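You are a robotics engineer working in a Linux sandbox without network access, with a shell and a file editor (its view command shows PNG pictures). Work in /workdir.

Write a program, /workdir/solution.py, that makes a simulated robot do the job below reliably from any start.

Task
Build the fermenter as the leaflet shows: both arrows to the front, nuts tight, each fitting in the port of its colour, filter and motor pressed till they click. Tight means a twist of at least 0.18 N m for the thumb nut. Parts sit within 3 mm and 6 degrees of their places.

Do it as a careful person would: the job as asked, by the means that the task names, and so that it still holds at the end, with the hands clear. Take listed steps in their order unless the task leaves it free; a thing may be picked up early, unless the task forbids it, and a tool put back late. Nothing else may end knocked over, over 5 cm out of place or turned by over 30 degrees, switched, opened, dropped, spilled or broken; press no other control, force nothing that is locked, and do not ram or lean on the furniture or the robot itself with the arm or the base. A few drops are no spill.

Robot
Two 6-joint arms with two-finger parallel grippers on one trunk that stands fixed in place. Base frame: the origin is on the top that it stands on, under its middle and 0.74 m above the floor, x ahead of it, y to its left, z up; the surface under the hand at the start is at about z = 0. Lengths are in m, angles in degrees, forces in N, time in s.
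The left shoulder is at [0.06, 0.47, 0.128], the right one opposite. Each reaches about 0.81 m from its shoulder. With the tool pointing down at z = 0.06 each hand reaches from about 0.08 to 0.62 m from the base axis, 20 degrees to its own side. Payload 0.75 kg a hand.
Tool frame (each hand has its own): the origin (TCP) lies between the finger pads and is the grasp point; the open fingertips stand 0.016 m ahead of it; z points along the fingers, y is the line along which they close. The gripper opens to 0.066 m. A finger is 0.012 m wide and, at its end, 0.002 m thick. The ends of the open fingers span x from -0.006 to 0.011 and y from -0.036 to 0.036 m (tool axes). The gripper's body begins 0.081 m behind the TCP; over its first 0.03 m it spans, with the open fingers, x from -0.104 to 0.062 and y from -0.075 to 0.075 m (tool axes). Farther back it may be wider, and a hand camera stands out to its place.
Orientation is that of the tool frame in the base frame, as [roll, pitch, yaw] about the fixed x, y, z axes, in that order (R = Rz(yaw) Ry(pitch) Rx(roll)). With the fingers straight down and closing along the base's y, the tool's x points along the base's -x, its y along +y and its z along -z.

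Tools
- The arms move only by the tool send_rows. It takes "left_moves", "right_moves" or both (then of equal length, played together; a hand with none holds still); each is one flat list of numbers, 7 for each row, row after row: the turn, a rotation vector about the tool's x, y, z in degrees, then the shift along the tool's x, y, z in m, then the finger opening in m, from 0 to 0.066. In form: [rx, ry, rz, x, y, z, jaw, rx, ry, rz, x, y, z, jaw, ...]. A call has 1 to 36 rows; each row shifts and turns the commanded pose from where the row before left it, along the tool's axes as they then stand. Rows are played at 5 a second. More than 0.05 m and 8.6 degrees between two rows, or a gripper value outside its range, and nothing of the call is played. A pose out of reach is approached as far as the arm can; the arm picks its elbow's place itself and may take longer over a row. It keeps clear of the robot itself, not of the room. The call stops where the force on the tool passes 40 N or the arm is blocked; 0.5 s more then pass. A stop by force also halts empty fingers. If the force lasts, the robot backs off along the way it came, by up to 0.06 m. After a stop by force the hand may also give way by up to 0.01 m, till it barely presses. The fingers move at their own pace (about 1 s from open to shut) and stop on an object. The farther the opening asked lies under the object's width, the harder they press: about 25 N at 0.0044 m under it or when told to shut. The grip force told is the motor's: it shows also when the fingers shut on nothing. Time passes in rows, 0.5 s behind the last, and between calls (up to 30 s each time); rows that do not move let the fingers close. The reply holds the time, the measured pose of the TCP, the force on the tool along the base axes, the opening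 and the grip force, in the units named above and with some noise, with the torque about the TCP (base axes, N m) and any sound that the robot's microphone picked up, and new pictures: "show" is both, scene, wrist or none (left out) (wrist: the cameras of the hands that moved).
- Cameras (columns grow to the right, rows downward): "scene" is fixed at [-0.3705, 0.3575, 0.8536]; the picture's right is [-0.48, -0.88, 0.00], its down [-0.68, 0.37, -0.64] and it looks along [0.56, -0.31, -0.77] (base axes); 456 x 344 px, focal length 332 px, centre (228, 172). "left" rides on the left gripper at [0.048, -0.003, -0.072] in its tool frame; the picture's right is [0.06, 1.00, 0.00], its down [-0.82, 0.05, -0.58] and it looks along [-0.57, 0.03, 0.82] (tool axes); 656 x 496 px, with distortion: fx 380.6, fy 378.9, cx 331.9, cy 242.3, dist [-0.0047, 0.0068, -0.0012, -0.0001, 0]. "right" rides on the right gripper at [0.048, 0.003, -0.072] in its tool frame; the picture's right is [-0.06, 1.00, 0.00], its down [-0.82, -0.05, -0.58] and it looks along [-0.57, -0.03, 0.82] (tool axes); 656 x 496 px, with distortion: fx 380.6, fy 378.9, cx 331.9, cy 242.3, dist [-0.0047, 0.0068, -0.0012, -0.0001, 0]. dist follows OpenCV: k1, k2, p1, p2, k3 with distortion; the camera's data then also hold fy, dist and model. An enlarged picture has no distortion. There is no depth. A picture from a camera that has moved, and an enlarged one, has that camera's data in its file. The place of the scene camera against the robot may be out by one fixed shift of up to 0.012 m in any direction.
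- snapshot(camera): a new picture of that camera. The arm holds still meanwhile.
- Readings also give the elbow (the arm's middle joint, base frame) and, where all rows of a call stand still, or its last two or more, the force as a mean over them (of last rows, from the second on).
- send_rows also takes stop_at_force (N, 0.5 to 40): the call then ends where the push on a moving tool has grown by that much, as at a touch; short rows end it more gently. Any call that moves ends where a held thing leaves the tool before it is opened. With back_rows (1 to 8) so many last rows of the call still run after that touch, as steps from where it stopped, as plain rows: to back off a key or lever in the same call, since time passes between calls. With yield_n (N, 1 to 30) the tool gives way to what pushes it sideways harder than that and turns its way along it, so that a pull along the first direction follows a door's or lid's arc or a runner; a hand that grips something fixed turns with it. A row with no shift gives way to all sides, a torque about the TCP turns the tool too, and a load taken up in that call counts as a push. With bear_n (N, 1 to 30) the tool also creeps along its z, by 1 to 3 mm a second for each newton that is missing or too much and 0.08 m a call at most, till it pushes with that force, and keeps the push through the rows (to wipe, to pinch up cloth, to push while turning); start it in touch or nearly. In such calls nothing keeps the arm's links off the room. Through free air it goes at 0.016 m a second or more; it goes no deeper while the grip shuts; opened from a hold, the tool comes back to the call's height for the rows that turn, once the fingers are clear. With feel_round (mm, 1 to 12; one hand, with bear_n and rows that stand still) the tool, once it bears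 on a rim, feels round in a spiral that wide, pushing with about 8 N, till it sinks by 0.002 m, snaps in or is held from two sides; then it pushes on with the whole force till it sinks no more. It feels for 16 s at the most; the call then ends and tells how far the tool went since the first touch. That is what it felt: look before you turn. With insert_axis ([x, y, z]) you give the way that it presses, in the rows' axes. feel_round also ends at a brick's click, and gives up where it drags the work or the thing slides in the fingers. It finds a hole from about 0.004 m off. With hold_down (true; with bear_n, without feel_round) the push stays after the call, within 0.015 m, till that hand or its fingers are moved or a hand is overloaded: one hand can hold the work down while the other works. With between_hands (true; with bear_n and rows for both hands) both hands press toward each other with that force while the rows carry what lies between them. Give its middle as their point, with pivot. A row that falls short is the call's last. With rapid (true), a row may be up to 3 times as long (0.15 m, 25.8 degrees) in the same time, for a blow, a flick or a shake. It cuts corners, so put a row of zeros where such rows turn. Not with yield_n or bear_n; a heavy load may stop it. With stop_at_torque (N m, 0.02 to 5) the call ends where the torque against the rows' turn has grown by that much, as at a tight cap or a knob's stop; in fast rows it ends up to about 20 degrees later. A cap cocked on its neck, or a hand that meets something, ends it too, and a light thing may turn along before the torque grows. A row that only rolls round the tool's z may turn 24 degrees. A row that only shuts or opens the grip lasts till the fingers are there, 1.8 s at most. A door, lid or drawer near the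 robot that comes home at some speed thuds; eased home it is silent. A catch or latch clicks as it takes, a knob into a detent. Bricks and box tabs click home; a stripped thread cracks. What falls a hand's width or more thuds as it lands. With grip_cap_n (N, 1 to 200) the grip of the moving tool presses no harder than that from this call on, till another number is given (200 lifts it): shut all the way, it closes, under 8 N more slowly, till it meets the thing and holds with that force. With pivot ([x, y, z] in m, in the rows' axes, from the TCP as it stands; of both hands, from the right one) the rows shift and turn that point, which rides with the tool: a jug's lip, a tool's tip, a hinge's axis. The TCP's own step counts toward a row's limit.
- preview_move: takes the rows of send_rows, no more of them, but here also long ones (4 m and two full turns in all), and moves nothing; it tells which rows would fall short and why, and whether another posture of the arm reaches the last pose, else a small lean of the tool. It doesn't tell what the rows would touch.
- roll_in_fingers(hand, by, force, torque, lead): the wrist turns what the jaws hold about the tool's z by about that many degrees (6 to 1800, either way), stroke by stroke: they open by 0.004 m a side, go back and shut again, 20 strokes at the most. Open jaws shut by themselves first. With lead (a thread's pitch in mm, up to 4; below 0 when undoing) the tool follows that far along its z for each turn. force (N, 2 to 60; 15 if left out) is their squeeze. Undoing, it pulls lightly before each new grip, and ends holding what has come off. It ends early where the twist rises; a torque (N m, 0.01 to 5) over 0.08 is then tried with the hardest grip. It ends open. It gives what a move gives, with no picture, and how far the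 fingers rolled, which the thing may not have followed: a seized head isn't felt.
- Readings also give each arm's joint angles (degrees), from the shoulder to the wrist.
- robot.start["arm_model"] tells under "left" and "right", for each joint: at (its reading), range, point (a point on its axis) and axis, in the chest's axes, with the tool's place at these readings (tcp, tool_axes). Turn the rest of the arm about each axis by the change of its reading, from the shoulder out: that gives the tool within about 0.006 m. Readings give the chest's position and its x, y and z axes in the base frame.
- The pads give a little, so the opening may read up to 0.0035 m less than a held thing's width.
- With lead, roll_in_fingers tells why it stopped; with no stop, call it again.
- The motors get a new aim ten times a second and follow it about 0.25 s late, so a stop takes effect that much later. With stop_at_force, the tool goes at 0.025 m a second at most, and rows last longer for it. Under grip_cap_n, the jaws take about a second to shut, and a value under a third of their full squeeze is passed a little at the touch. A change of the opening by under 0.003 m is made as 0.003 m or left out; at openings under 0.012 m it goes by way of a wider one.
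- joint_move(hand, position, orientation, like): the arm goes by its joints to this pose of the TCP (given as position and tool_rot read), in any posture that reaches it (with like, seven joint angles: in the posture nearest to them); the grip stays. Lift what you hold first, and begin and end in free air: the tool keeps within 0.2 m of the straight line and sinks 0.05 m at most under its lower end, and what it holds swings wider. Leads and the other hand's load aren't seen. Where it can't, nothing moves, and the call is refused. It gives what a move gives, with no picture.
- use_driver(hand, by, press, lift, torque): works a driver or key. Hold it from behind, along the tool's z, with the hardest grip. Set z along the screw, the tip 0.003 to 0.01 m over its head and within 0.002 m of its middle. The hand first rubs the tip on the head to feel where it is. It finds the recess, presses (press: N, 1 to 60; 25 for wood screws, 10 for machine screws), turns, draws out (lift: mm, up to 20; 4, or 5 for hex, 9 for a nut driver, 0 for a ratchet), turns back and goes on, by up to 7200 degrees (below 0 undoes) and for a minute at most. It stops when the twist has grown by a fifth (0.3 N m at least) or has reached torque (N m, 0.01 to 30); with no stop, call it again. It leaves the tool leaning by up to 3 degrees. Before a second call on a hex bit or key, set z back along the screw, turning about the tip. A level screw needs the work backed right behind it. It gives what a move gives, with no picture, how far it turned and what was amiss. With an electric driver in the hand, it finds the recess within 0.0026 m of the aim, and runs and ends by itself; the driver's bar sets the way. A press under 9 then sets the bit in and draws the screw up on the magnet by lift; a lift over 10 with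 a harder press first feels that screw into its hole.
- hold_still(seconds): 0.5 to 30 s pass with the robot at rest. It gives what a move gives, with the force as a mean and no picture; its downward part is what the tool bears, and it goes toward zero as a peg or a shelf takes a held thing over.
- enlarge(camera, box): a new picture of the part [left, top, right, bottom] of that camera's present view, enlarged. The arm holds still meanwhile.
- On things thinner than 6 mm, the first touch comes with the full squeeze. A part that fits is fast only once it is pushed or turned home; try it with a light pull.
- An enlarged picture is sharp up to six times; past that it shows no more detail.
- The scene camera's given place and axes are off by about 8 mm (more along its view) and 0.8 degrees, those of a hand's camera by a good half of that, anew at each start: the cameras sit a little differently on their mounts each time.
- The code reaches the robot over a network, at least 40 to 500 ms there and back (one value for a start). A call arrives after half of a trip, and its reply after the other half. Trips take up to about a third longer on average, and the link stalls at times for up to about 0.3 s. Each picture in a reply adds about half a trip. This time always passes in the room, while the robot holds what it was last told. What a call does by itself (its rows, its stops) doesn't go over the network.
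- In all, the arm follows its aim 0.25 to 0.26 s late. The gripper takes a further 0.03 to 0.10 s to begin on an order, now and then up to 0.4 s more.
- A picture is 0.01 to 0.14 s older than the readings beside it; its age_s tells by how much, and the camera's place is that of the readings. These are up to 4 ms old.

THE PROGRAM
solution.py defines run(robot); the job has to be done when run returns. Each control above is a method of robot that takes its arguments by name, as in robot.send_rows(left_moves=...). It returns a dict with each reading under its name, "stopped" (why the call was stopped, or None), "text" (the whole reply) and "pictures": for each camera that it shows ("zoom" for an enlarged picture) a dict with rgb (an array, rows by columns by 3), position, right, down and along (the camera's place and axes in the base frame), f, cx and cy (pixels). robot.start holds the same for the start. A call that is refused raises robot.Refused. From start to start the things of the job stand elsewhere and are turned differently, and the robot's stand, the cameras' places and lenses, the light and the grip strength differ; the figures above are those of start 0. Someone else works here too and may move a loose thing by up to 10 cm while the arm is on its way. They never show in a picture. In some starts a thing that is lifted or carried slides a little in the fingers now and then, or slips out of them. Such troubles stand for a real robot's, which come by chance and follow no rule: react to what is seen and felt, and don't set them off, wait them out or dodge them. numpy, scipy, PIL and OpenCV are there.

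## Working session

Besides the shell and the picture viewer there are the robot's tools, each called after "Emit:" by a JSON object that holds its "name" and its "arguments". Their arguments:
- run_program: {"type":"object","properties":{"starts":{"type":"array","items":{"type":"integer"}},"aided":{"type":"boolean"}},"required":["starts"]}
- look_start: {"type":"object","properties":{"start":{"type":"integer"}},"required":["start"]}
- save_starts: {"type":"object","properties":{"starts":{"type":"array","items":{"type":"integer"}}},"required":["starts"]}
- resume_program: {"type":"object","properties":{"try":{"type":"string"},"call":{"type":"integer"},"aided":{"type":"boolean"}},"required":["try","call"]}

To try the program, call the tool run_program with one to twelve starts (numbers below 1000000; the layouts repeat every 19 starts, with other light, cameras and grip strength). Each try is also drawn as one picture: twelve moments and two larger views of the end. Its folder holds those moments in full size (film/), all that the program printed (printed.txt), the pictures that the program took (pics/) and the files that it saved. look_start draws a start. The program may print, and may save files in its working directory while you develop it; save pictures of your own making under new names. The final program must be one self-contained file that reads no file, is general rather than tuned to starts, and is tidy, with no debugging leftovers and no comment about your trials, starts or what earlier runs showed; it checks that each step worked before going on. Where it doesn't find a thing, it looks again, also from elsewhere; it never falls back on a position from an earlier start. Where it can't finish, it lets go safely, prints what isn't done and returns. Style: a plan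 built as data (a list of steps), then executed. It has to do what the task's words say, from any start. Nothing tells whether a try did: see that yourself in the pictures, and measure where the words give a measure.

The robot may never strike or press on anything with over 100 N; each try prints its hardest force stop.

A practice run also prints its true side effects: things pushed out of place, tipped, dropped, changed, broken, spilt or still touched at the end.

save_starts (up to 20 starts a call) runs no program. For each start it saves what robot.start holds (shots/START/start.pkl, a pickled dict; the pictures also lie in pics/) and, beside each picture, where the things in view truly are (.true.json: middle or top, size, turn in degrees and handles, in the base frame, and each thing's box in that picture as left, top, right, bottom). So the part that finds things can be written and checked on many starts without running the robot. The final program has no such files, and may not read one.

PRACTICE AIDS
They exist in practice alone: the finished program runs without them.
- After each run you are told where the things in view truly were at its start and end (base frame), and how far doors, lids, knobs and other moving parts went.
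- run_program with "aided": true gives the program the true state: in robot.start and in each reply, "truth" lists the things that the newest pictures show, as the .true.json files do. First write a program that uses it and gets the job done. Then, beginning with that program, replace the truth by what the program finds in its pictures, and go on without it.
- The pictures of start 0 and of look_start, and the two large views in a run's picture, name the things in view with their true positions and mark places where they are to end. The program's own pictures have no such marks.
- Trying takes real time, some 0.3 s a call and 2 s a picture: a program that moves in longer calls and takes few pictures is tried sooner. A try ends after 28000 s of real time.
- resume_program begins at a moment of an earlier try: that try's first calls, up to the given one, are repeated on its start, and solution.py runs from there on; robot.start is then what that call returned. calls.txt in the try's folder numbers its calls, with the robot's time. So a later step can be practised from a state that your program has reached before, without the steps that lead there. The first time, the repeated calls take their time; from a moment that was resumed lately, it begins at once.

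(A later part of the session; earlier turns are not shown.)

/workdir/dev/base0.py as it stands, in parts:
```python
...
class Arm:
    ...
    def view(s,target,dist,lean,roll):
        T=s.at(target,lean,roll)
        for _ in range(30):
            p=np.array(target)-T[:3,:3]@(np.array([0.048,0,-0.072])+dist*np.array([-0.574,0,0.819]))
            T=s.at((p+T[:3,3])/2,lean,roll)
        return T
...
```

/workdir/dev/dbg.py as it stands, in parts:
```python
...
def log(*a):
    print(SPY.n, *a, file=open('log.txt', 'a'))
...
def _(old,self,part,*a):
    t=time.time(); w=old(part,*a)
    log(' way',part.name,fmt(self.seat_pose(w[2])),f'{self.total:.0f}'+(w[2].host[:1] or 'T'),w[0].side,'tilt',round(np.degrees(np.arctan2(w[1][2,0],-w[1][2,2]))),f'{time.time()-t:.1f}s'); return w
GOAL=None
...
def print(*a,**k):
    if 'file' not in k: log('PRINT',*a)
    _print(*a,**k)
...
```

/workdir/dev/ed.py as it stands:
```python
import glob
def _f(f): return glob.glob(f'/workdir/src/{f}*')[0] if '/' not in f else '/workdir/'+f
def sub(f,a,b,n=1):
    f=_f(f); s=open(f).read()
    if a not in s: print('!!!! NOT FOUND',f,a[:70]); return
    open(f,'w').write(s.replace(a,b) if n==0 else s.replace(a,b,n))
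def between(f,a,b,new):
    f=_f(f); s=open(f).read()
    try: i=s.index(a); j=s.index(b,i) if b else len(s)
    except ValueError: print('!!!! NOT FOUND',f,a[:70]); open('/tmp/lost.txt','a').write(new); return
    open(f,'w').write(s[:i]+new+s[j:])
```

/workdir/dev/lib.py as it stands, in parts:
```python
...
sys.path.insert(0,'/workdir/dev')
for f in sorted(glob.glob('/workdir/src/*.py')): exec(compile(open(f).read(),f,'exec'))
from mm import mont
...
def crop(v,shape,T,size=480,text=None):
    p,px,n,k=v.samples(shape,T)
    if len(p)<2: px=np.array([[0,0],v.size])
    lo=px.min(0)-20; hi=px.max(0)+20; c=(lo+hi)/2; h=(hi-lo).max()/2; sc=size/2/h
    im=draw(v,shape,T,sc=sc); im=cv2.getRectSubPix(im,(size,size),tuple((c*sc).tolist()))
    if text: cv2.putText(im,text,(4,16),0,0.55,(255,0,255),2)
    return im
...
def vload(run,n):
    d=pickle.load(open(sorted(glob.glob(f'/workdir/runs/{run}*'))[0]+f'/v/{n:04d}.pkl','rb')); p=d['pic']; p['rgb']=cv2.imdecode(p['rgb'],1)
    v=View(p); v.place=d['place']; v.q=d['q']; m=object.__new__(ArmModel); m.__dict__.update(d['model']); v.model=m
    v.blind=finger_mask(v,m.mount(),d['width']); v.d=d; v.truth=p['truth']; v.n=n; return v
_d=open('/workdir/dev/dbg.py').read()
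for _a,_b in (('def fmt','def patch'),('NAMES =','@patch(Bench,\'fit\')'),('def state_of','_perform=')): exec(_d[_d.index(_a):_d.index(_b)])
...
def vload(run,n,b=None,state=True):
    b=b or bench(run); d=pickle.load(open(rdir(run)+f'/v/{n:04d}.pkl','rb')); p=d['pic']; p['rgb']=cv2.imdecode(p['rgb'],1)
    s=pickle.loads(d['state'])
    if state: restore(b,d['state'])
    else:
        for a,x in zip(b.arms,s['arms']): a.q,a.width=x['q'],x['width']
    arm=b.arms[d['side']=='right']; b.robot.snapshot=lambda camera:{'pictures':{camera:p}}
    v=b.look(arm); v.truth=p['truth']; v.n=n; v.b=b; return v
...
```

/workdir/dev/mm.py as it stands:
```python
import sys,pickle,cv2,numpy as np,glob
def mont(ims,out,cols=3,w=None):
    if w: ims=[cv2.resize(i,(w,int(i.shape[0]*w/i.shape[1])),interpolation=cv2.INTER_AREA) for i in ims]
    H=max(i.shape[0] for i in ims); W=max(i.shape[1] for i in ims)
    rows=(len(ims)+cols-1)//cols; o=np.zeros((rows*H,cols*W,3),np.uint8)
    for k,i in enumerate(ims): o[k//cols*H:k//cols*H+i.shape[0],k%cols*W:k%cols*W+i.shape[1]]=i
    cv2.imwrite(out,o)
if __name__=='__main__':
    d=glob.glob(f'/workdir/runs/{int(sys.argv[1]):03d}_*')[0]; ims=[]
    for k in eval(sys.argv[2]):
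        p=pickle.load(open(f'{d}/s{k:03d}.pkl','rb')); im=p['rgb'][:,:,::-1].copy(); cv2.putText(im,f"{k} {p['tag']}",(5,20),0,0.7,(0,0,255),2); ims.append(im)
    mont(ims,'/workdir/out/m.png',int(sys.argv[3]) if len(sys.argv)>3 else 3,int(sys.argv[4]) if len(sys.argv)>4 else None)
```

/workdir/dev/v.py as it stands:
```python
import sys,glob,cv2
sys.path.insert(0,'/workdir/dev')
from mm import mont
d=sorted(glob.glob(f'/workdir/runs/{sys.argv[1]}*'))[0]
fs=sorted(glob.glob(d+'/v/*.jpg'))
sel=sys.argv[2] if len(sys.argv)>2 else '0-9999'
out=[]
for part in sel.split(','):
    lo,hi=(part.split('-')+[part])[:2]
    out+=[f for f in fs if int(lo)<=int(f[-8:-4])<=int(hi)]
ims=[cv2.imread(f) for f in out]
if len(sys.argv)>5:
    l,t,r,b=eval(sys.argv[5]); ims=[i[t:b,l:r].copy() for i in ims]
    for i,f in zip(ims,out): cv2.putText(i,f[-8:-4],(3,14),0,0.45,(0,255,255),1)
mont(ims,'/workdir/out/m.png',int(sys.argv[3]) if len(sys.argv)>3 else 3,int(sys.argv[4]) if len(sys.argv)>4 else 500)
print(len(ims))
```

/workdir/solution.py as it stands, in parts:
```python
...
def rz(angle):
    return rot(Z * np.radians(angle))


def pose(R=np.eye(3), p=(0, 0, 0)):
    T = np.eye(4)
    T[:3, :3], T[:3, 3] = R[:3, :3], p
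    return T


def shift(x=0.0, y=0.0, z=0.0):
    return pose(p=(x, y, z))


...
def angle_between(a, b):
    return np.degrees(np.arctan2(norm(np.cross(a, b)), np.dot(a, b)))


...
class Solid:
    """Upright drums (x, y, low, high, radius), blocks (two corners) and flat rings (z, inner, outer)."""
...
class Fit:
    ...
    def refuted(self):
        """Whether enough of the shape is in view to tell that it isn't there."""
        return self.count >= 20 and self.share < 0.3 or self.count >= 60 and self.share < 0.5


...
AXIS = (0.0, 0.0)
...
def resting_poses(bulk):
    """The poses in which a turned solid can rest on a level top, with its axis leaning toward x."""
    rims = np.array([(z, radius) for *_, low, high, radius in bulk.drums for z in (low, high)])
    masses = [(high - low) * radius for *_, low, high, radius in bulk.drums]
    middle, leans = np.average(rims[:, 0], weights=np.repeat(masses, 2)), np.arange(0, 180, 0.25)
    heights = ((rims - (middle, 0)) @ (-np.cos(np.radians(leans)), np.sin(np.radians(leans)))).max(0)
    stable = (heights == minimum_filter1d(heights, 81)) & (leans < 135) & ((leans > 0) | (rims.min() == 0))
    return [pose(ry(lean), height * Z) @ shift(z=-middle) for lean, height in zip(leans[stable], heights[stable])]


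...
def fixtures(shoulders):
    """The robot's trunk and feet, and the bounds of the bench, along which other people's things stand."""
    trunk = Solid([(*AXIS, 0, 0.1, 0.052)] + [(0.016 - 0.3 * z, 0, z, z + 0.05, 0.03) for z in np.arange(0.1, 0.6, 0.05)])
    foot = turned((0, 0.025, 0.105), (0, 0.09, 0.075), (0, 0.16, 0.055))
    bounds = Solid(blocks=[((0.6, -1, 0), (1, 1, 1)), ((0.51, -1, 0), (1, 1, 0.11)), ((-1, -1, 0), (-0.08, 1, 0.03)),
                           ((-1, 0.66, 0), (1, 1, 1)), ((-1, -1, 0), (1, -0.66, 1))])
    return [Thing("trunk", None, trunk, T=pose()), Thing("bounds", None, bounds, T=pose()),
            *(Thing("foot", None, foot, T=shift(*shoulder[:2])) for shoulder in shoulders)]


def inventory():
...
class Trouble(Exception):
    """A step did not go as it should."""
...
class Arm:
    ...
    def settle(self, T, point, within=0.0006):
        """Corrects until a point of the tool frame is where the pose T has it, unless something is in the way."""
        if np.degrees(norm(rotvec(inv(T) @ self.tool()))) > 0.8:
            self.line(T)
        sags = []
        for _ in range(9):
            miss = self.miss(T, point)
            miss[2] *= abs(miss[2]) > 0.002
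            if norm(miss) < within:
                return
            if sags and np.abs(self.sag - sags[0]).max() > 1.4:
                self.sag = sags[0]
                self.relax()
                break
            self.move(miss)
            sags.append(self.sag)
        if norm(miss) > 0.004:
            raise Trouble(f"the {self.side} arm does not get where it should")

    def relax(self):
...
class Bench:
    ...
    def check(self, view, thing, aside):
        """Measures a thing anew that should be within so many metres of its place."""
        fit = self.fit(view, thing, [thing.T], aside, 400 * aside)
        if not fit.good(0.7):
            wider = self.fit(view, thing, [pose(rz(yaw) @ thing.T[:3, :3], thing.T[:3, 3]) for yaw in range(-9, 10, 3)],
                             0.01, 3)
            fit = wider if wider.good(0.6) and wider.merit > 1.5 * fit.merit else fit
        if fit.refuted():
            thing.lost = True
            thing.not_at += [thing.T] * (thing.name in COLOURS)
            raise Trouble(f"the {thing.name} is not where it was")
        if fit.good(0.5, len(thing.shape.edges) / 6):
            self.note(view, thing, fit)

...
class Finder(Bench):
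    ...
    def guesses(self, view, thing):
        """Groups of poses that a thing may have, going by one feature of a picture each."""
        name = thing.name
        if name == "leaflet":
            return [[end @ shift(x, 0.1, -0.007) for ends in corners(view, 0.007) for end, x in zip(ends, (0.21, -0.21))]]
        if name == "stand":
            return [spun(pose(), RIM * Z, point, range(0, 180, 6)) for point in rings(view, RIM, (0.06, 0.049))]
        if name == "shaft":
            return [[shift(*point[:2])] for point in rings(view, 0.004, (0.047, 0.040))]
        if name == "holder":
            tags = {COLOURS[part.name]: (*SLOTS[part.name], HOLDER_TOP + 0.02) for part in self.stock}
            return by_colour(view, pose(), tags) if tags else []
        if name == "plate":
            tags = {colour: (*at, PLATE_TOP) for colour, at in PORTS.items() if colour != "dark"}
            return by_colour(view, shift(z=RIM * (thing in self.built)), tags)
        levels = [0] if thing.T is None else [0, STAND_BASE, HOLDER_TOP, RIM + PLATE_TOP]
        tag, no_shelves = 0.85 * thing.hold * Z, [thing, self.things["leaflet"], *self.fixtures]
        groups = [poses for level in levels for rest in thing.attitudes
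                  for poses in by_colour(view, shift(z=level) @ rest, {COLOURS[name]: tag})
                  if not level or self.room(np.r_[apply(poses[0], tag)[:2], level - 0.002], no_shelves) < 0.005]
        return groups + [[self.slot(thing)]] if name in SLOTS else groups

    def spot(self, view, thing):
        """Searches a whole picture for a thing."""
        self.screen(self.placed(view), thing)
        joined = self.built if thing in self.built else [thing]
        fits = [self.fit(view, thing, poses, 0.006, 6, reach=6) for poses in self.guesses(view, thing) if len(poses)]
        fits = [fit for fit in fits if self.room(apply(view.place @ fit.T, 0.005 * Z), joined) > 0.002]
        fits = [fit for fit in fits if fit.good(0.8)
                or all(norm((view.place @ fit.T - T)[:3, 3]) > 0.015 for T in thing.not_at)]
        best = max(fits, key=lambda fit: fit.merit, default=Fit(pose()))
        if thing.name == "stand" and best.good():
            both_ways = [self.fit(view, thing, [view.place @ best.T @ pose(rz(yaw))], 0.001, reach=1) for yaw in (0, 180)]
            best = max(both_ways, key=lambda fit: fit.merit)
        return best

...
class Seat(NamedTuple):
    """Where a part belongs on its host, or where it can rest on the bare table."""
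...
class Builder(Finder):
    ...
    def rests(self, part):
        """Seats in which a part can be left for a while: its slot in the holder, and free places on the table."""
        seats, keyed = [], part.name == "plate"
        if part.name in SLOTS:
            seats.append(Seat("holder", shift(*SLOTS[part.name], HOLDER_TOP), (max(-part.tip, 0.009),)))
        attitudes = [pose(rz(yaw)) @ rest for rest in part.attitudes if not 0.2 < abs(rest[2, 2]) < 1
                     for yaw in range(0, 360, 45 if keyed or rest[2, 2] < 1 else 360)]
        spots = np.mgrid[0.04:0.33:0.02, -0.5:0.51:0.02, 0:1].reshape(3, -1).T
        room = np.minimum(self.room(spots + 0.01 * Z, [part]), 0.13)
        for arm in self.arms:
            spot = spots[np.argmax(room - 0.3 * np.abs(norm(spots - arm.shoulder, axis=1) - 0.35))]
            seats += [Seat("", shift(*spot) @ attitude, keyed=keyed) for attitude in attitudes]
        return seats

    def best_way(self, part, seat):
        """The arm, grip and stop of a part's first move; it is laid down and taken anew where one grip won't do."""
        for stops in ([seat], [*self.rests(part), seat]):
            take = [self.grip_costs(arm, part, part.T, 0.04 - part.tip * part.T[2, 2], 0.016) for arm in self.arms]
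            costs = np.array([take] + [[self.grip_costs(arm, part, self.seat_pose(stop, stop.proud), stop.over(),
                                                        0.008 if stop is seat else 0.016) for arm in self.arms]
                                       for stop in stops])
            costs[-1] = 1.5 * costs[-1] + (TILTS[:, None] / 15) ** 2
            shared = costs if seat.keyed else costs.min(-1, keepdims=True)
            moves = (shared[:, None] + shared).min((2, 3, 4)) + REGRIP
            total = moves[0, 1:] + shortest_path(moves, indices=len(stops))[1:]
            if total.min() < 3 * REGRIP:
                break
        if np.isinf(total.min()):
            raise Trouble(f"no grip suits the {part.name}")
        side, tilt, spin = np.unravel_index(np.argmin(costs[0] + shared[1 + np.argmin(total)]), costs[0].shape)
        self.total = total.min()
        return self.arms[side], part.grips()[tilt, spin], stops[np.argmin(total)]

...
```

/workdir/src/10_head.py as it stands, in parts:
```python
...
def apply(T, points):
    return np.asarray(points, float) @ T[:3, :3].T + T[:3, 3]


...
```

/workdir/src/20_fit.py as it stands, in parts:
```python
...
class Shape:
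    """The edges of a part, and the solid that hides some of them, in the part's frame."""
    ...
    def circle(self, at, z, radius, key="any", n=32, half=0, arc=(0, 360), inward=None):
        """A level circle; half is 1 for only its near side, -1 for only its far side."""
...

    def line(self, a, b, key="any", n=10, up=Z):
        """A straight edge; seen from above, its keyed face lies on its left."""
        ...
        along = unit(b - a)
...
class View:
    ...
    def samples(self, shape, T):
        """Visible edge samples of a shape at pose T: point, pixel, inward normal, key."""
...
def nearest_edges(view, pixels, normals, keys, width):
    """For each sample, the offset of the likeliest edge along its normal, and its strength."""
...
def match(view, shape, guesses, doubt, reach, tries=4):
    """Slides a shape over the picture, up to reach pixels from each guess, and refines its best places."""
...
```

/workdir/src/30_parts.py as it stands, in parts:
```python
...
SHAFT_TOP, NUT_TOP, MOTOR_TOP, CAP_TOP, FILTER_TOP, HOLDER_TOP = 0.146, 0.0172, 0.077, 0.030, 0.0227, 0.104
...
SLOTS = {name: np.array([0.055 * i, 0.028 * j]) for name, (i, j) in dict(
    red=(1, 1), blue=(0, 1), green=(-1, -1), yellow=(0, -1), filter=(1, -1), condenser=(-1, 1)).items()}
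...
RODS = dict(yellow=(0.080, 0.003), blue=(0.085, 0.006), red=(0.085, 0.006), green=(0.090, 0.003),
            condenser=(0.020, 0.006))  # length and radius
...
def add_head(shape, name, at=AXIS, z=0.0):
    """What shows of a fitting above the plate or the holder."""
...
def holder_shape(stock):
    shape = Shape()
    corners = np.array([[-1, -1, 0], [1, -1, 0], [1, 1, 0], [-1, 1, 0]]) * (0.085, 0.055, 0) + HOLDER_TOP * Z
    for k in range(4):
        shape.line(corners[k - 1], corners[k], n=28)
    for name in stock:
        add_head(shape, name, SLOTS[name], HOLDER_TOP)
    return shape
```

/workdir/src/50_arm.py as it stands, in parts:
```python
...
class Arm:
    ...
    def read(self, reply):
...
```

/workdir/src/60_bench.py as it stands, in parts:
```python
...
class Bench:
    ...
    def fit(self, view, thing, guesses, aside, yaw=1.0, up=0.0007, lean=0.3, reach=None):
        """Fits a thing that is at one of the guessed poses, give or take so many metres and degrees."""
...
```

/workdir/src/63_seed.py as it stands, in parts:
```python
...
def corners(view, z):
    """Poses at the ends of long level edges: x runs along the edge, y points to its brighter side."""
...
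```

```bash
cd /workdir && python dev/brief.py 038_start37 "plate:|yellow|green|condenser" 1500; python dev/brief.py 038_start61 "yellow|green|condenser|filter" 700; grep -h "fit r holder" runs/038_start{37,61}/log.txt | sed 's/ax.*d \[/ d [/' | cut -c1-150
```

```text
== 038_start37 363 END t=729 real=879
35 place plate: 12s/l/-10 l.pla 398/402(1,2,0) l.pla 15/328(-82,31,0) l.pla 14/361(-90,0,0) <<39 the plate is not where it was>> loc(1,1,0) 12s/l/-10 l.pla 402/402(1,1,0) l.pla 314/341(1,1,0) l.sta 0/0(0,1,0) l.sta 0/0(0,1,0) r.sta 198/311(0,0,0) l.HAND 160/206(1,1,1).........pIN r.sta 78/103(0,0,0) r.pla 357/399(-1,0,0)
118 place yellow: 12p/r/0 r.hol 297/361(0,1,0) r.yel 40/40(0,0,0) r.hol 262/306(0,0,0) r.yel 40/40(0,0,0) <<128 DROP yellow 0.12>> <<131 the yellow slipped from the fingers>> loc(0,0,-2) 30h/r/70 r.yel 69/104(-1,1,-2) r.yel 70/104(-1,1,-2) r.yel 62/100(0,2,-1) r.yel 62/100(0,2,-1) r.hol 22/33(0,1,0) r.hol 22/33(0,1,0) r.HAND 57/69(1,0,3).....JAM@151 r.hol 19/36(0,1,0) r.hol 19/36(0,1,0) r.HAND 67/67(2,0,2).....JAM@158 r.hol 18/26(0,1,0) r.hol 18/26(0,1,0) r.HAND 70/70(2,-1,3).....JAM@165 r.hol 17/26(0,1,0) r.hol 17/26(0,1,0) r.HAND 67/70(2,-1,3)[0,-2,0,1,0,0]......JAM@173 r.hol 19/22(0,1,0) r.hol 19/22(0,1,0) r.HAND 68/75(2,-1,2)[0,-4,0,0,0,0]........JAM@183 r.hol 22/23(0,1,0) r.hol 22/23(0,1,0) r.HAND 63/78(2,-3,1)[0,-2,0,0,0,0].......JAM@192 r.hol 23/29(0,1,0) r.hol 23/29(0,1,0) r.HAND 61/81(3,-3,1)[0,-4,0,0,0,0]........JAM@202 r.hol 49/54(0,1,0) r.HAND 75/87(1,-1,0)[0,-9,0,0,0,0]....JAM@208 r.hol 60/67(1,1,0) r.HAND 73/88(2,-1,0).....JAM@215 r.hol 62/69(1,1,0) r.HAND 68/87(2,-2,0)....JAM@221 <<222 the yellow does not go into its seat>> r.HAND 71/88(1,1,-2)[1,-7,0,1,0,0].pIN 43T/r/-100 r.yel 47/76(6,-6,-2) r.yel 44/76(8,-6,-2) r.yel 28/64(9,-8,-2)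 r.yel 29/64(9,-8,-2) <<235 the yellow is not where it was>> loc- loc(1,0,-2) 42T/r/-100 r.yel 29/74(6,-4,-2) r.yel 30/76(9,-7,-2) <<243 the yellow is not where it was>> loc- loc(-1,-2,-2) 42T/r/-100 r.yel 46/76(6,-5,-2) r.yel 30/76(7,-5,-2) r.yel 31/66(9,-8,-2) r.yel 31/66(9,-8,-2) <<253 the yellow is not where it was>> <<253 FAIL
255 place green: 13p/r/0 r.hol 244/311(0,0,0) r.gre 40/40(0,0,0) r.hol 197/243(0,1,0) r.gre 38/40(0,0,0) r.pla 154/170(-1,0,0) l.pla 322/333(-1,0,0) l.HAND 87/90(0,1,0)...... !273[-0.3 -0.7 -0.4]...pIN l.pla 262/278(0,1,0) l.gre 32/35(2,-1,0)
283 place condenser: 11p/r/0 r.hol 126/180(0,1,0) r.con 30/46(0,1,0) r.hol 132/167(0,0,0) r.con 32/46(0,1,0) <<292 DROP condenser 0.051>> <<294 the condenser slipped from the fingers>> loc(0,0,-1) <<298 no grip suits the condenser>> <<298 no grip suits the condenser>> <<298 no grip suits the condenser>> <<298 no grip suits the condenser>> <<298 FAILED place condenser>>
== 038_start61 276 END t=620 real=741
107 place yellow: 12p/r/0 r.hol 291/302(3,1,0) r.yel 39/39(3,0,0) r.hol 222/240(3,1,0) r.yel 40/40(3,0,0) <<118 DROP yellow 0.12>> !120['heard: thud'] <<121 the yellow slipped from the fingers>> loc(31,63,8) <<123 no grip suits the yellow>> <<123 no grip suits the yellow>> <<123 no grip suits the yellow>> <<123 no grip suits the yellow>> <<123 FAILED place yellow>>
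123 place green: 13p/r/0 r.hol 208/232(3,2,0) r.gre 39/39(2,2,0) r.hol 176/202(3,2,0) r.gre 40/40(2,2,0) r.pla 179/195(2,0,0) l.pla 325/334(2,1,0) l.HAND 83/87(2,1,0)......pIN l.pla 265/274(2,1,0) l.gre 33/36(3,0,0)
147 place condenser: 11p/r/0 r.hol 124/146(3,1,0) r.con 46/46(3,1,0) r.hol 102/125(2,1,0) r.con 46/46(3,1,0) <<156 DROP condenser 0.053>> !157['heard: thud, thud'] !158['heard: thud'] <<158 the condenser slipped from the fingers>> loc- loc- loc- loc- loc- loc- loc- loc- loc- loc- loc- loc- loc- loc- loc- loc- loc- loc- loc- loc- loc- loc- loc- loc- loc- <<215 the condenser is nowhere to be seen>> <<215 gone>> <<215 gone>> <<215 gone>> <<215 FAILED place condenser>>
215 place filter: 12p/r/0 r.hol 24/197(-26,-11,0) r.hol 54/196(5,2,0) <<218 the holder is not where it was>> loc- loc- loc- loc- loc- loc- loc- loc- loc- loc- loc- loc- loc- loc- loc- loc- loc- loc- loc- loc- loc- loc- loc- loc- loc- <<275 the holder is nowhere to be seen>> <<275 gone>> <<275 gone>> <<275 gone>> <<275 FAILED place filter>>
73   fit r holder 209/225 p[ 281.7 -336.4   -0.1]  d [-0.3  0.1 -0.3] ERR[-0.3  0.6 -0.1] true[0.282, -0.337, 0.057] y-55 t0
75   fit r holder 151/167 p[ 281.9 -336.    -0.3]  d [ 0.3  0.4 -0.1] ERR[-0.1  1.  -0.3] true[0.282, -0.337, 0.057] y-55 t0
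121   fit r holder 297/361 p[ 281.7 -336.4   -0.1]  d [-0.2 -0.4  0.2] ERR[-0.3  0.6 -0.1] true[0.282, -0.337, 0.057] y-55 t0
123   fit r holder 262/306 p[ 281.8 -336.6   -0.1]  d [ 0.1 -0.2 -0. ] ERR[-0.2  0.4 -0.1] true[0.282, -0.337, 0.057] y-55 t0
146   fit r holder 22/33 p[ 282.2 -335.8   -0.1]  d [0.4 0.7 0. ] ERR[ 0.2  1.2 -0.1] true[0.282, -0.337, 0.057] y-55 t0
146   fit r holder 22/33 p[ 282.2 -335.8   -0.1]  d [0.4 0.7 0. ] ERR[ 0.2  1.2 -0.1] true[0.282, -0.337, 0.057] y-55 t0
153   fit r holder 19/36 p[ 282. -336.   -0.]  d [0.2 0.6 0. ] ERR[ 0.  1. -0.] true[0.282, -0.337, 0.057] y-55 t0
153   fit r holder 19/36 p[ 282. -336.    0.]  d [0.2 0.6 0.1] ERR[0. 1. 0.] true[0.282, -0.337, 0.057] y-55 t0
160   fit r holder 18/26 p[ 282.2 -336.    -0.1]  d [ 0.4  0.6 -0. ] ERR[ 0.2  1.  -0.1] true[0.282, -0.337, 0.057] y-55 t0
160   fit r holder 18/26 p[ 282.2 -335.9   -0.1]  d [0.4 0.6 0. ] ERR[ 0.2  1.1 -0.1] true[0.282, -0.337, 0.057] y-55 t0
167   fit r holder 17/26 p[ 282.3 -336.    -0.1]  d [ 0.5  0.5 -0. ] ERR[ 0.3  1.  -0.1] true[0.282, -0.337, 0.057] y-55 t0
167   fit r holder 17/26 p[ 282.3 -336.    -0.1]  d [ 0.5  0.5 -0. ] ERR[ 0.3  1.  -0.1] true[0.282, -0.337, 0.057] y-55 t0
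175   fit r holder 19/22 p[ 282.2 -336.    -0.1]  d [ 0.4  0.5 -0. ] ERR[ 0.2  1.  -0.1] true[0.282, -0.337, 0.057] y-55 t0
175   fit r holder 19/22 p[ 282.2 -336.    -0.1]  d [0.4 0.5 0. ] ERR[ 0.2  1.  -0.1] true[0.282, -0.337, 0.057] y-55 t0
185   fit r holder 22/23 p[ 282.4 -336.    -0.1]  d [ 0.6  0.6 -0.1] ERR[ 0.4  1.  -0.1] true[0.282, -0.337, 0.057] y-55 t0
185   fit r holder 22/23 p[ 282.4 -336.    -0.1]  d [ 0.6  0.6 -0. ] ERR[ 0.4  1.  -0.1] true[0.282, -0.337, 0.057] y-55 t0
194   fit r holder 23/29 p[ 282.3 -336.    -0.2]  d [ 0.5  0.6 -0.1] ERR[ 0.3  1.  -0.2] true[0.282, -0.337, 0.057] y-55 t0
194   fit r holder 23/29 p[ 282.3 -336.    -0.2]  d [ 0.5  0.6 -0.1] ERR[ 0.3  1.  -0.2] true[0.282, -0.337, 0.057] y-55 t0
204   fit r holder 49/54 p[ 282.3 -335.9   -0.1]  d [0.5 0.7 0. ] ERR[ 0.3  1.1 -0.1] true[0.282, -0.337, 0.057] y-55 t0
210   fit r holder 60/67 p[ 282.7 -335.8   -0.1]  d [ 0.9  0.8 -0. ] ERR[ 0.7  1.2 -0.1] true[0.282, -0.337, 0.057] y-55 t0
217   fit r holder 62/69 p[ 282.7 -335.7   -0. ]  d [0.8 0.9 0. ] ERR[ 0.7  1.3 -0. ] true[0.282, -0.337, 0.057] y-55 t0
257   fit r holder 244/311 p[ 282.2 -336.6    0. ]  d [ 0.4 -0.1  0.1] ERR[0.2 0.4 0. ] true[0.282, -0.337, 0.057] y-55 t0
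259   fit r holder 197/243 p[ 282.3 -336.2    0.1]  d [0.1 0.4 0.1] ERR[0.3 0.8 0.1] true[0.282, -0.337, 0.057] y-55 t0
286   fit r holder 126/180 p[ 282.  -336.1   -0.1]  d [-0.3  0.1 -0.2] ERR[ 0.   0.9 -0.1] true[0.282, -0.337, 0.057] y-55 t0
288   fit r holder 132/167 p[ 282.2 -336.5   -0.1]  d [ 0.1 -0.4  0. ] ERR[ 0.2  0.5 -0.1] true[0.282, -0.337, 0.057] y-55 t0
300   fit r holder 104/149 p[ 278.7 -321.6    0.5]  d [-3.4 14.9  0.6] ERR[-1.3  0.4  0.5] true[0.28, -0.322, 0.057] y-56 t0
300   fit r holder 30/129 p[ 274.3 -316.7   -0.1]  d [-7.8 19.7 -0. ] ERR[-5.7  5.3 -0.1] true[0.28, -0.322, 0.057] y-56 t0
302   fit r holder 103/144 p[ 278.8 -321.6    0.6]  d [0.1 0.  0.1] ERR[-1.2  0.4  0.6] true[0.28, -0.322, 0.057] y-56 t0
67   fit r holder 292/319 p[ 222.7 -302.6    0.2]  d [-0.2  0.1 -0.1] ERR[2.7 1.4 0.2] true[0.22, -0.304, 0.057] y-126 t0
69   fit r holder 276/309 p[ 223.1 -302.8    0.1]  d [ 0.3 -0.2 -0.1] ERR[3.1 1.2 0.1] true[0.22, -0.304, 0.057] y-126 t0
110   fit r holder 291/302 p[ 222.8 -302.9    0.1]  d [-0.3 -0.1  0. ] ERR[2.8 1.1 0.1] true[0.22, -0.304, 0.057] y-126 t0
112   fit r holder 222/240 p[ 222.8 -302.9    0.3]  d [0.  0.  0.1] ERR[2.8 1.1 0.3] true[0.22, -0.304, 0.057] y-126 t0
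125   fit r holder 208/232 p[ 222.7 -302.5    0.1]  d [-0.1  0.4 -0.2] ERR[2.7 1.5 0.1] true[0.22, -0.304, 0.057] y-126 t0
127   fit r holder 176/202 p[ 222.7 -302.5    0.3]  d [ 0.  -0.   0.2] ERR[2.7 1.5 0.3] true[0.22, -0.304, 0.057] y-126 t0
150   fit r holder 124/146 p[ 222.6 -302.8    0.2]  d [-0.1 -0.3 -0.1] ERR[2.6 1.2 0.2] true[0.22, -0.304, 0.057] y-126 t0
152   fit r holder 102/125 p[ 222.5 -303.     0.2]  d [-0.2 -0.2 -0. ] ERR[2.5 1.  0.2] true[0.22, -0.304, 0.057] y-126 t0
218   fit r holder 24/197 p[ 216.8 -321.4    0.2]  d [ -5.6 -18.4   0. ] ERR[-26.2 -11.4   0.2] true[0.243, -0.31, 0.057] y-128 t0
218   fit r holder 54/196 p[ 247.7 -307.5    0.3]  d [25.2 -4.5  0.1] ERR[4.7 2.5 0.3] true[0.243, -0.31, 0.057] y-128 t0
```

```bash
cd /workdir && cat > dev/margins.py <<'EOF'
import glob,re,sys,collections
import numpy as np
S=collections.defaultdict(list)
for f in sorted(sum([glob.glob(f'/workdir/runs/{p}*/log.txt') for p in sys.argv[1].split(',')],[])):
    best={}; step=''; txt=open(f).read(); bad={int(x) for x in re.findall(r'(\d+) PRINT.*(?:not where|not in its)',txt)}
    phase='sight'
    for l in txt.split('\n'):
        if ' STEP ' in l: step=l.split('STEP ')[1].split(' t=')[0].replace('first ','').replace('second ',''); phase='sight'
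        if ' closed ' in l: phase='meas'
        if ' way ' in l: phase='sight'
        if 'lowered True' in l or ' roll ' in l or ' press ' in l: phase='conf'
        m=re.match(r'(\d+)\s+fit (.) (.*?) (\d+)/(\d+)',l)
        if m and int(m[1]) not in bad:
            k=(m[1],m[3]); h,c=int(m[4]),int(m[5])
            if k not in best or (h/max(c,1)>=0.6 and h>=25 and h**3/max(c,1)**2>1.5*best[k][0]**3/max(best[k][1],1)**2): best[k]=(h,c,step.split()[0]+'/'+phase)
    for (n,name),(h,c,st) in best.items():
        if c>=20: S[(name.split()[-1],st)].append((h/c,f'{h}/{c}@{f.split("/")[-2].replace("_start",":")}#{n}'))
for k,v in sorted(S.items()):
    v.sort(); print(k,len(v),f'med {v[len(v)//2][0]:.2f}',*[f'{s:.2f} {t}' for s,t in v[:2]])
EOF
python dev/margins.py 033,034,035,036 ; python dev/v.py 035_start87 518 1 620; cp out/m.png out/a.png;  python dev/v.py 035_start69 514 1 620; python -c "
import cv2,numpy as np
cv2.imwrite('out/m.png',np.hstack([cv2.imread(f'out/{x}.png') for x in 'am']))"
```

```text
('blue', 'place/conf') 22 med 0.86 0.83 30/36@035:60#363 0.86 30/35@035:70#469
('blue', 'place/sight') 44 med 1.00 0.97 38/39@035:37#372 0.98 40/41@035:87#411
('condenser', 'place/conf') 22 med 0.90 0.86 32/37@035:73#414 0.87 27/31@035:37#476
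('condenser', 'place/sight') 44 med 0.87 0.65 30/46@035:37#454 0.65 30/46@035:60#421
('filter', 'click/conf') 22 med 0.84 0.70 50/71@035:62#526 0.80 56/70@034:63#521
('filter', 'place/conf') 22 med 0.95 0.86 69/80@035:69#537 0.88 71/81@034:68#590
('filter', 'place/sight') 44 med 0.97 0.80 53/66@035:69#514 0.83 55/66@035:69#516
('green', 'place/conf') 22 med 0.91 0.80 20/25@035:62#464 0.82 23/28@034:67#448
('green', 'place/sight') 44 med 1.00 0.90 35/39@035:60#391 0.91 31/34@034:65#469
('holder', 'place/sight') 264 med 0.87 0.51 87/172@035:87#518 0.51 79/155@035:69#514
('motor', 'click/conf') 21 med 0.65 0.58 89/154@035:70#671 0.58 89/154@035:71#617
('motor', 'place/conf') 21 med 0.68 0.57 86/151@034:65#631 0.58 80/137@034:38#593
('motor', 'place/sight') 80 med 0.80 0.56 73/130@035:58#542 0.59 69/117@035:58#522
('nut', 'place/conf') 46 med 0.91 0.75 58/77@035:62#114 0.76 59/78@035:71#156
('nut', 'place/sight') 93 med 0.82 0.50 44/88@035:69#231 0.56 50/89@035:70#262
('nut', 'tighten/conf') 46 med 0.84 0.74 58/78@035:58#200 0.77 60/78@033:31#198
('plate', 'click/conf') 43 med 0.91 0.85 154/181@033:43#520 0.86 151/176@034:67#585
('plate', 'place/conf') 224 med 0.93 0.80 63/79@034:65#249 0.80 60/75@034:67#235
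('plate', 'place/meas') 376 med 0.93 0.62 21/34@035:61#558 0.62 15/24@034:67#552
('plate', 'place/sight') 50 med 0.98 0.93 329/355@035:73#61 0.93 310/333@034:37#60
('plate', 'tighten/conf') 46 med 0.93 0.84 70/83@033:31#198 0.84 49/58@033:43#202
('plate', 'tighten/sight') 46 med 0.92 0.85 276/323@035:73#216 0.86 279/323@035:87#287
('red', 'place/conf') 22 med 0.80 0.57 20/35@035:71#398 0.59 20/34@033:31#355
('red', 'place/sight') 44 med 1.00 0.88 36/41@035:87#388 0.93 37/40@033:31#338
('shaft', 'place/conf') 31 med 0.64 0.40 10/25@034:68#60 0.48 12/25@035:87#97
('shaft', 'place/sight') 66 med 0.85 0.69 111/161@033:43#37 0.70 48/69@035:37#39
('stand', 'place/conf') 56 med 0.77 0.50 60/119@034:45#95 0.54 61/113@034:37#106
('stand', 'place/meas') 47 med 0.74 0.60 189/315@034:37#71 0.61 191/315@034:37#79
('yellow', 'place/conf') 22 med 0.89 0.62 21/34@035:71#455 0.68 23/34@034:68#507
('yellow', 'place/sight') 44 med 1.00 0.97 39/40@034:66#419 1.00 36/36@033:43#397
1
1
```

View /workdir/out/m.png

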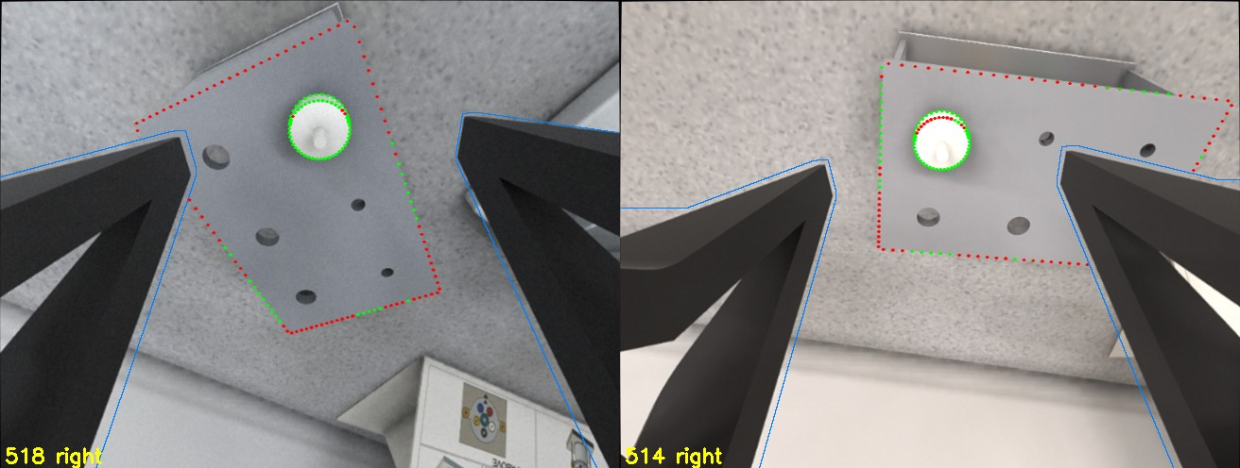

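```bash
cd /workdir && python - <<'EOF'
import glob,re
for f in sorted(glob.glob('/workdir/runs/03[3-8]*/log.txt')+glob.glob('/workdir/runs/027*/log.txt')):
    txt=open(f).read()
    for n in re.findall(r'(\d+) PRINT.*(?:not where|not in its)',txt):
        ls=[re.sub(r' p\[.*?ERR',' ',l).split(' true')[0][:50] for l in txt.split('\n') if l.startswith(n+'   fit')]
        if not re.search('037_start(58|62)|038_start37',f): print(f.split('/')[-2],ls[-2:])
EOF
python - <<'EOF'
exec(open('/workdir/dev/ed.py').read())
sub('30',"""        shape.line(corners[k - 1], corners[k], n=28)
    for name in stock:
        add_head(shape, name, SLOTS[name], HOLDER_TOP)
""","""        shape.line(corners[k - 1], corners[k], n=20)
    for name, at in SLOTS.items():
        if name in stock:
            add_head(shape, name, at, HOLDER_TOP)
        elif name in RODS:
            shape.circle(at, HOLDER_TOP, RODS[name][1] + 0.0003, "dark", 20)
""")
EOF
cd dev && cat > d3.py <<'EOF'
from lib import *
ims=[]
for run,n in (('035_start87',518),('035_start69',514),('034_start45',518),('034_start68',565)):
    v=vload(run,n); b=v.b; h=b.things['holder']; f=b.fit(v,h,[h.T],0.005,2); ims.append(crop(v,h.shape,f.T,300,f'{n} {f.hits}/{f.count}'))
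    o=[]
    for name in RODS:
        s=Shape(); s.circle(SLOTS[name],HOLDER_TOP,RODS[name][1]+0.0003,'dark',20); p,px,nn,k=v.samples(s,f.T)
        if len(p)>15:
            off,st=nearest_edges(v,px,nn,k,2); o.append(f'{name} {-np.mean(off)*apply(f.T,p)[:,2].mean()/380*1e3:.2f}')
    print(o)
for run,n,name in (('035_start69',231,'second nut'),('035_start70',262,'second nut'),('034_start45',95,'stand'),('035_start70',671,'motor')):
    v=vload(run,n); b=v.b; h=b.things[name]; f=b.fit(v,h,[h.T],0.002,1); ims.append(crop(v,h.shape,f.T,300,f'{n} {f.hits}/{f.count}'))
mont(ims,'/workdir/out/m.png',4,300)
EOF
python d3.py
```

```text
027_start31 ['335   fit r second nut 12/83 [ 1.1  9.4 -5.3]']
027_start37 ['230   fit l second nut 29/64 [ 0.4  1.7 -0.7]']
027_start38 ['598   fit r motor 65/147 [-0.7 -1.6 -4.8]', '598   fit r motor 67/147 [-0.7 -1.6 -4.8]']
035_start58 ['516   fit r motor 5/117 [ 29.7 -62.5  -1.2]', '516   fit r motor 12/111 [ 14.  -53.2  -1.2]']
035_start73 ['456   fit r motor 5/119 [101.7  -3.2  -1.6]', '456   fit r motor 8/128 [100.4 -14.8  -1.6]']
035_start87 ['69   fit l shaft 31/94 [-27.   34.2  -2. ]', '69   fit l shaft 48/143 [-5.4  9.  -1.6]']
035_start87 ['138   fit l first nut 6/78 [77.6 13.9 -2.8]', '138   fit l first nut 7/76 [78.3 11.2 -2.8]']
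036_start74 ['75   fit l shaft 13/89 [108.7 -39.1   0.2]', '75   fit l shaft 16/114 [130.9 -50.6   0.3]']
037_start72 ['690   fit r green 10/74 [  8.9 -32.2  32.9]', '690   fit r green 7/68 [ 15.9 -40.8  32.9]']
037_start72 ['782   fit r green 5/68 [ 10.4 -42.   32.8]', '782   fit r green 8/69 [ 15.9 -41.1  32.8]']
038_start60 ['251   fit r condenser 5/75 [-158.8   64.6  -89.6]', '251   fit r condenser 8/77 [-144.1   52.7  -89.6]']
038_start61 ['218   fit r holder 24/197 [-26.2 -11.4   0.2]', '218   fit r holder 54/196 [4.7 2.5 0.3]']
['yellow 0.28', 'blue 0.33', 'red 0.43', 'green 0.15', 'condenser 0.21']
['yellow 0.35', 'blue 0.34', 'red 0.36', 'green 0.31']
['yellow 0.21', 'blue 0.29', 'red 0.40', 'green 0.10', 'condenser 0.20']
['yellow 0.26', 'blue 0.34', 'red 0.44', 'green 0.18', 'condenser 0.23']
```

View /workdir/out/m.png

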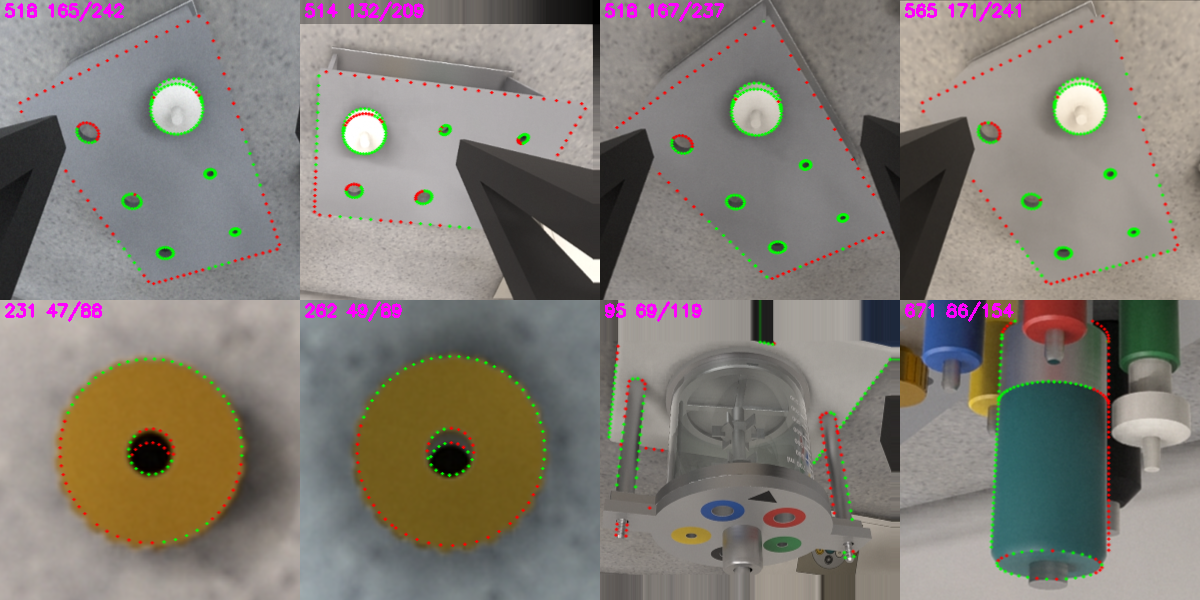

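```bash
cd /workdir && python - <<'EOF'
exec(open('/workdir/dev/ed.py').read())
sub('30','RODS[name][1] + 0.0003, "dark"','RODS[name][1] + 0.0006, "dark"')
sub('20','self.count >= 60 and self.share < 0.5','self.count >= 60 and self.share < 0.4')
sub('45','masses = [(high - low) * radius for','masses = [(high - low) * radius ** 2 for')
sub('70','seats.append(Seat("holder", shift(*SLOTS[part.name], HOLDER_TOP), (max(-part.tip, 0.009),)))',
 'seats.append(Seat("holder", shift(*SLOTS[part.name], HOLDER_TOP), (max(-part.tip, 0.009),), watched=True))')
sub('70','''> 0.004:
            raise Trouble(f"the fingers missed''','''> 0.004:
            part.lost = True
            raise Trouble(f"the fingers missed''')
sub('70',"        self.total = total.min()\n","")
sub('dev/dbg.py',"f'{self.total:.0f}'+(w[2].host[:1] or 'T')","(w[2].host[:1] or 'T')")
sub('45','''    trunk = Solid([(*AXIS, 0, 0.1, 0.052)] + [(0.016 - 0.3 * z, 0, z, z + 0.05, 0.03) for z in np.arange(0.1, 0.6, 0.05)])
''','''    pole = [(0.016 - 0.3 * z, 0, z, z + 0.05, 0.03) for z in np.arange(0.1, 0.6, 0.05)]
    trunk = Solid([(*AXIS, 0, 0.1, 0.052), *pole])
''')
sub('65','''            return [[end @ shift(x, 0.1, -0.007) for ends in corners(view, 0.007) for end, x in zip(ends, (0.21, -0.21))]]
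''','''            return [[end @ shift(x, 0.1, -0.007)
                     for ends in corners(view, 0.007) for end, x in zip(ends, (0.21, -0.21))]]
''')
sub('65','''            both_ways = [self.fit(view, thing, [view.place @ best.T @ pose(rz(yaw))], 0.001, reach=1) for yaw in (0, 180)]
            best = max(both_ways, key=lambda fit: fit.merit)
''','''            both_ways = [view.place @ best.T @ pose(rz(yaw)) for yaw in (0, 180)]
            best = max((self.fit(view, thing, [T], 0.001, reach=1) for T in both_ways), key=lambda fit: fit.merit)
''')
sub('60','''            wider = self.fit(view, thing, [pose(rz(yaw) @ thing.T[:3, :3], thing.T[:3, 3]) for yaw in range(-9, 10, 3)],
                             0.01, 3)
''','''            guesses = [pose(rz(yaw) @ thing.T[:3, :3], thing.T[:3, 3]) for yaw in range(-9, 10, 3)]
            wider = self.fit(view, thing, guesses, 0.01, 3)
''')
import glob
fs=sorted(glob.glob('/workdir/src/*.py'))
for i,f in enumerate(fs):
    s=open(f).read().strip('\n')
    open(f,'w').write(s+('\n\n\n' if i<len(fs)-1 else '\n'))
EOF
cat src/*.py | awk 'length>120{print FILENAME": "FNR": "length}'; python -m pyflakes --version; python -m pycodestyle --version; cat src/*.py dev/dbg.py > solution.py; python -c "
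import solution as s
for n,t in s.inventory().items(): print(n,[(round(s.angle_between(a[:3,2],s.Z)),round(a[2,3],4)) for a in t.attitudes])"
```

```text
stand [(0, np.float64(0.0))]
holder [(0, np.float64(0.0))]
leaflet [(0, np.float64(0.0))]
shaft [(0, np.float64(0.0))]
plate [(0, np.float64(0.0))]
motor [(0, np.float64(0.0)), (90, np.float64(0.018))]
first nut [(0, np.float64(0.0)), (43, np.float64(0.0048)), (90, np.float64(0.0135))]
second nut [(0, np.float64(0.0)), (43, np.float64(0.0048)), (90, np.float64(0.0135))]
red [(88, np.float64(0.01))]
blue [(88, np.float64(0.01))]
green [(90, np.float64(0.01))]
yellow [(90, np.float64(0.01))]
filter [(0, np.float64(0.0)), (68, np.float64(0.0065)), (90, np.float64(0.0125)), (128, np.float64(0.0237))]
condenser [(90, np.float64(0.0114))]
python3.13: No module named pyflakes
python3.13: No module named pycodestyle
```

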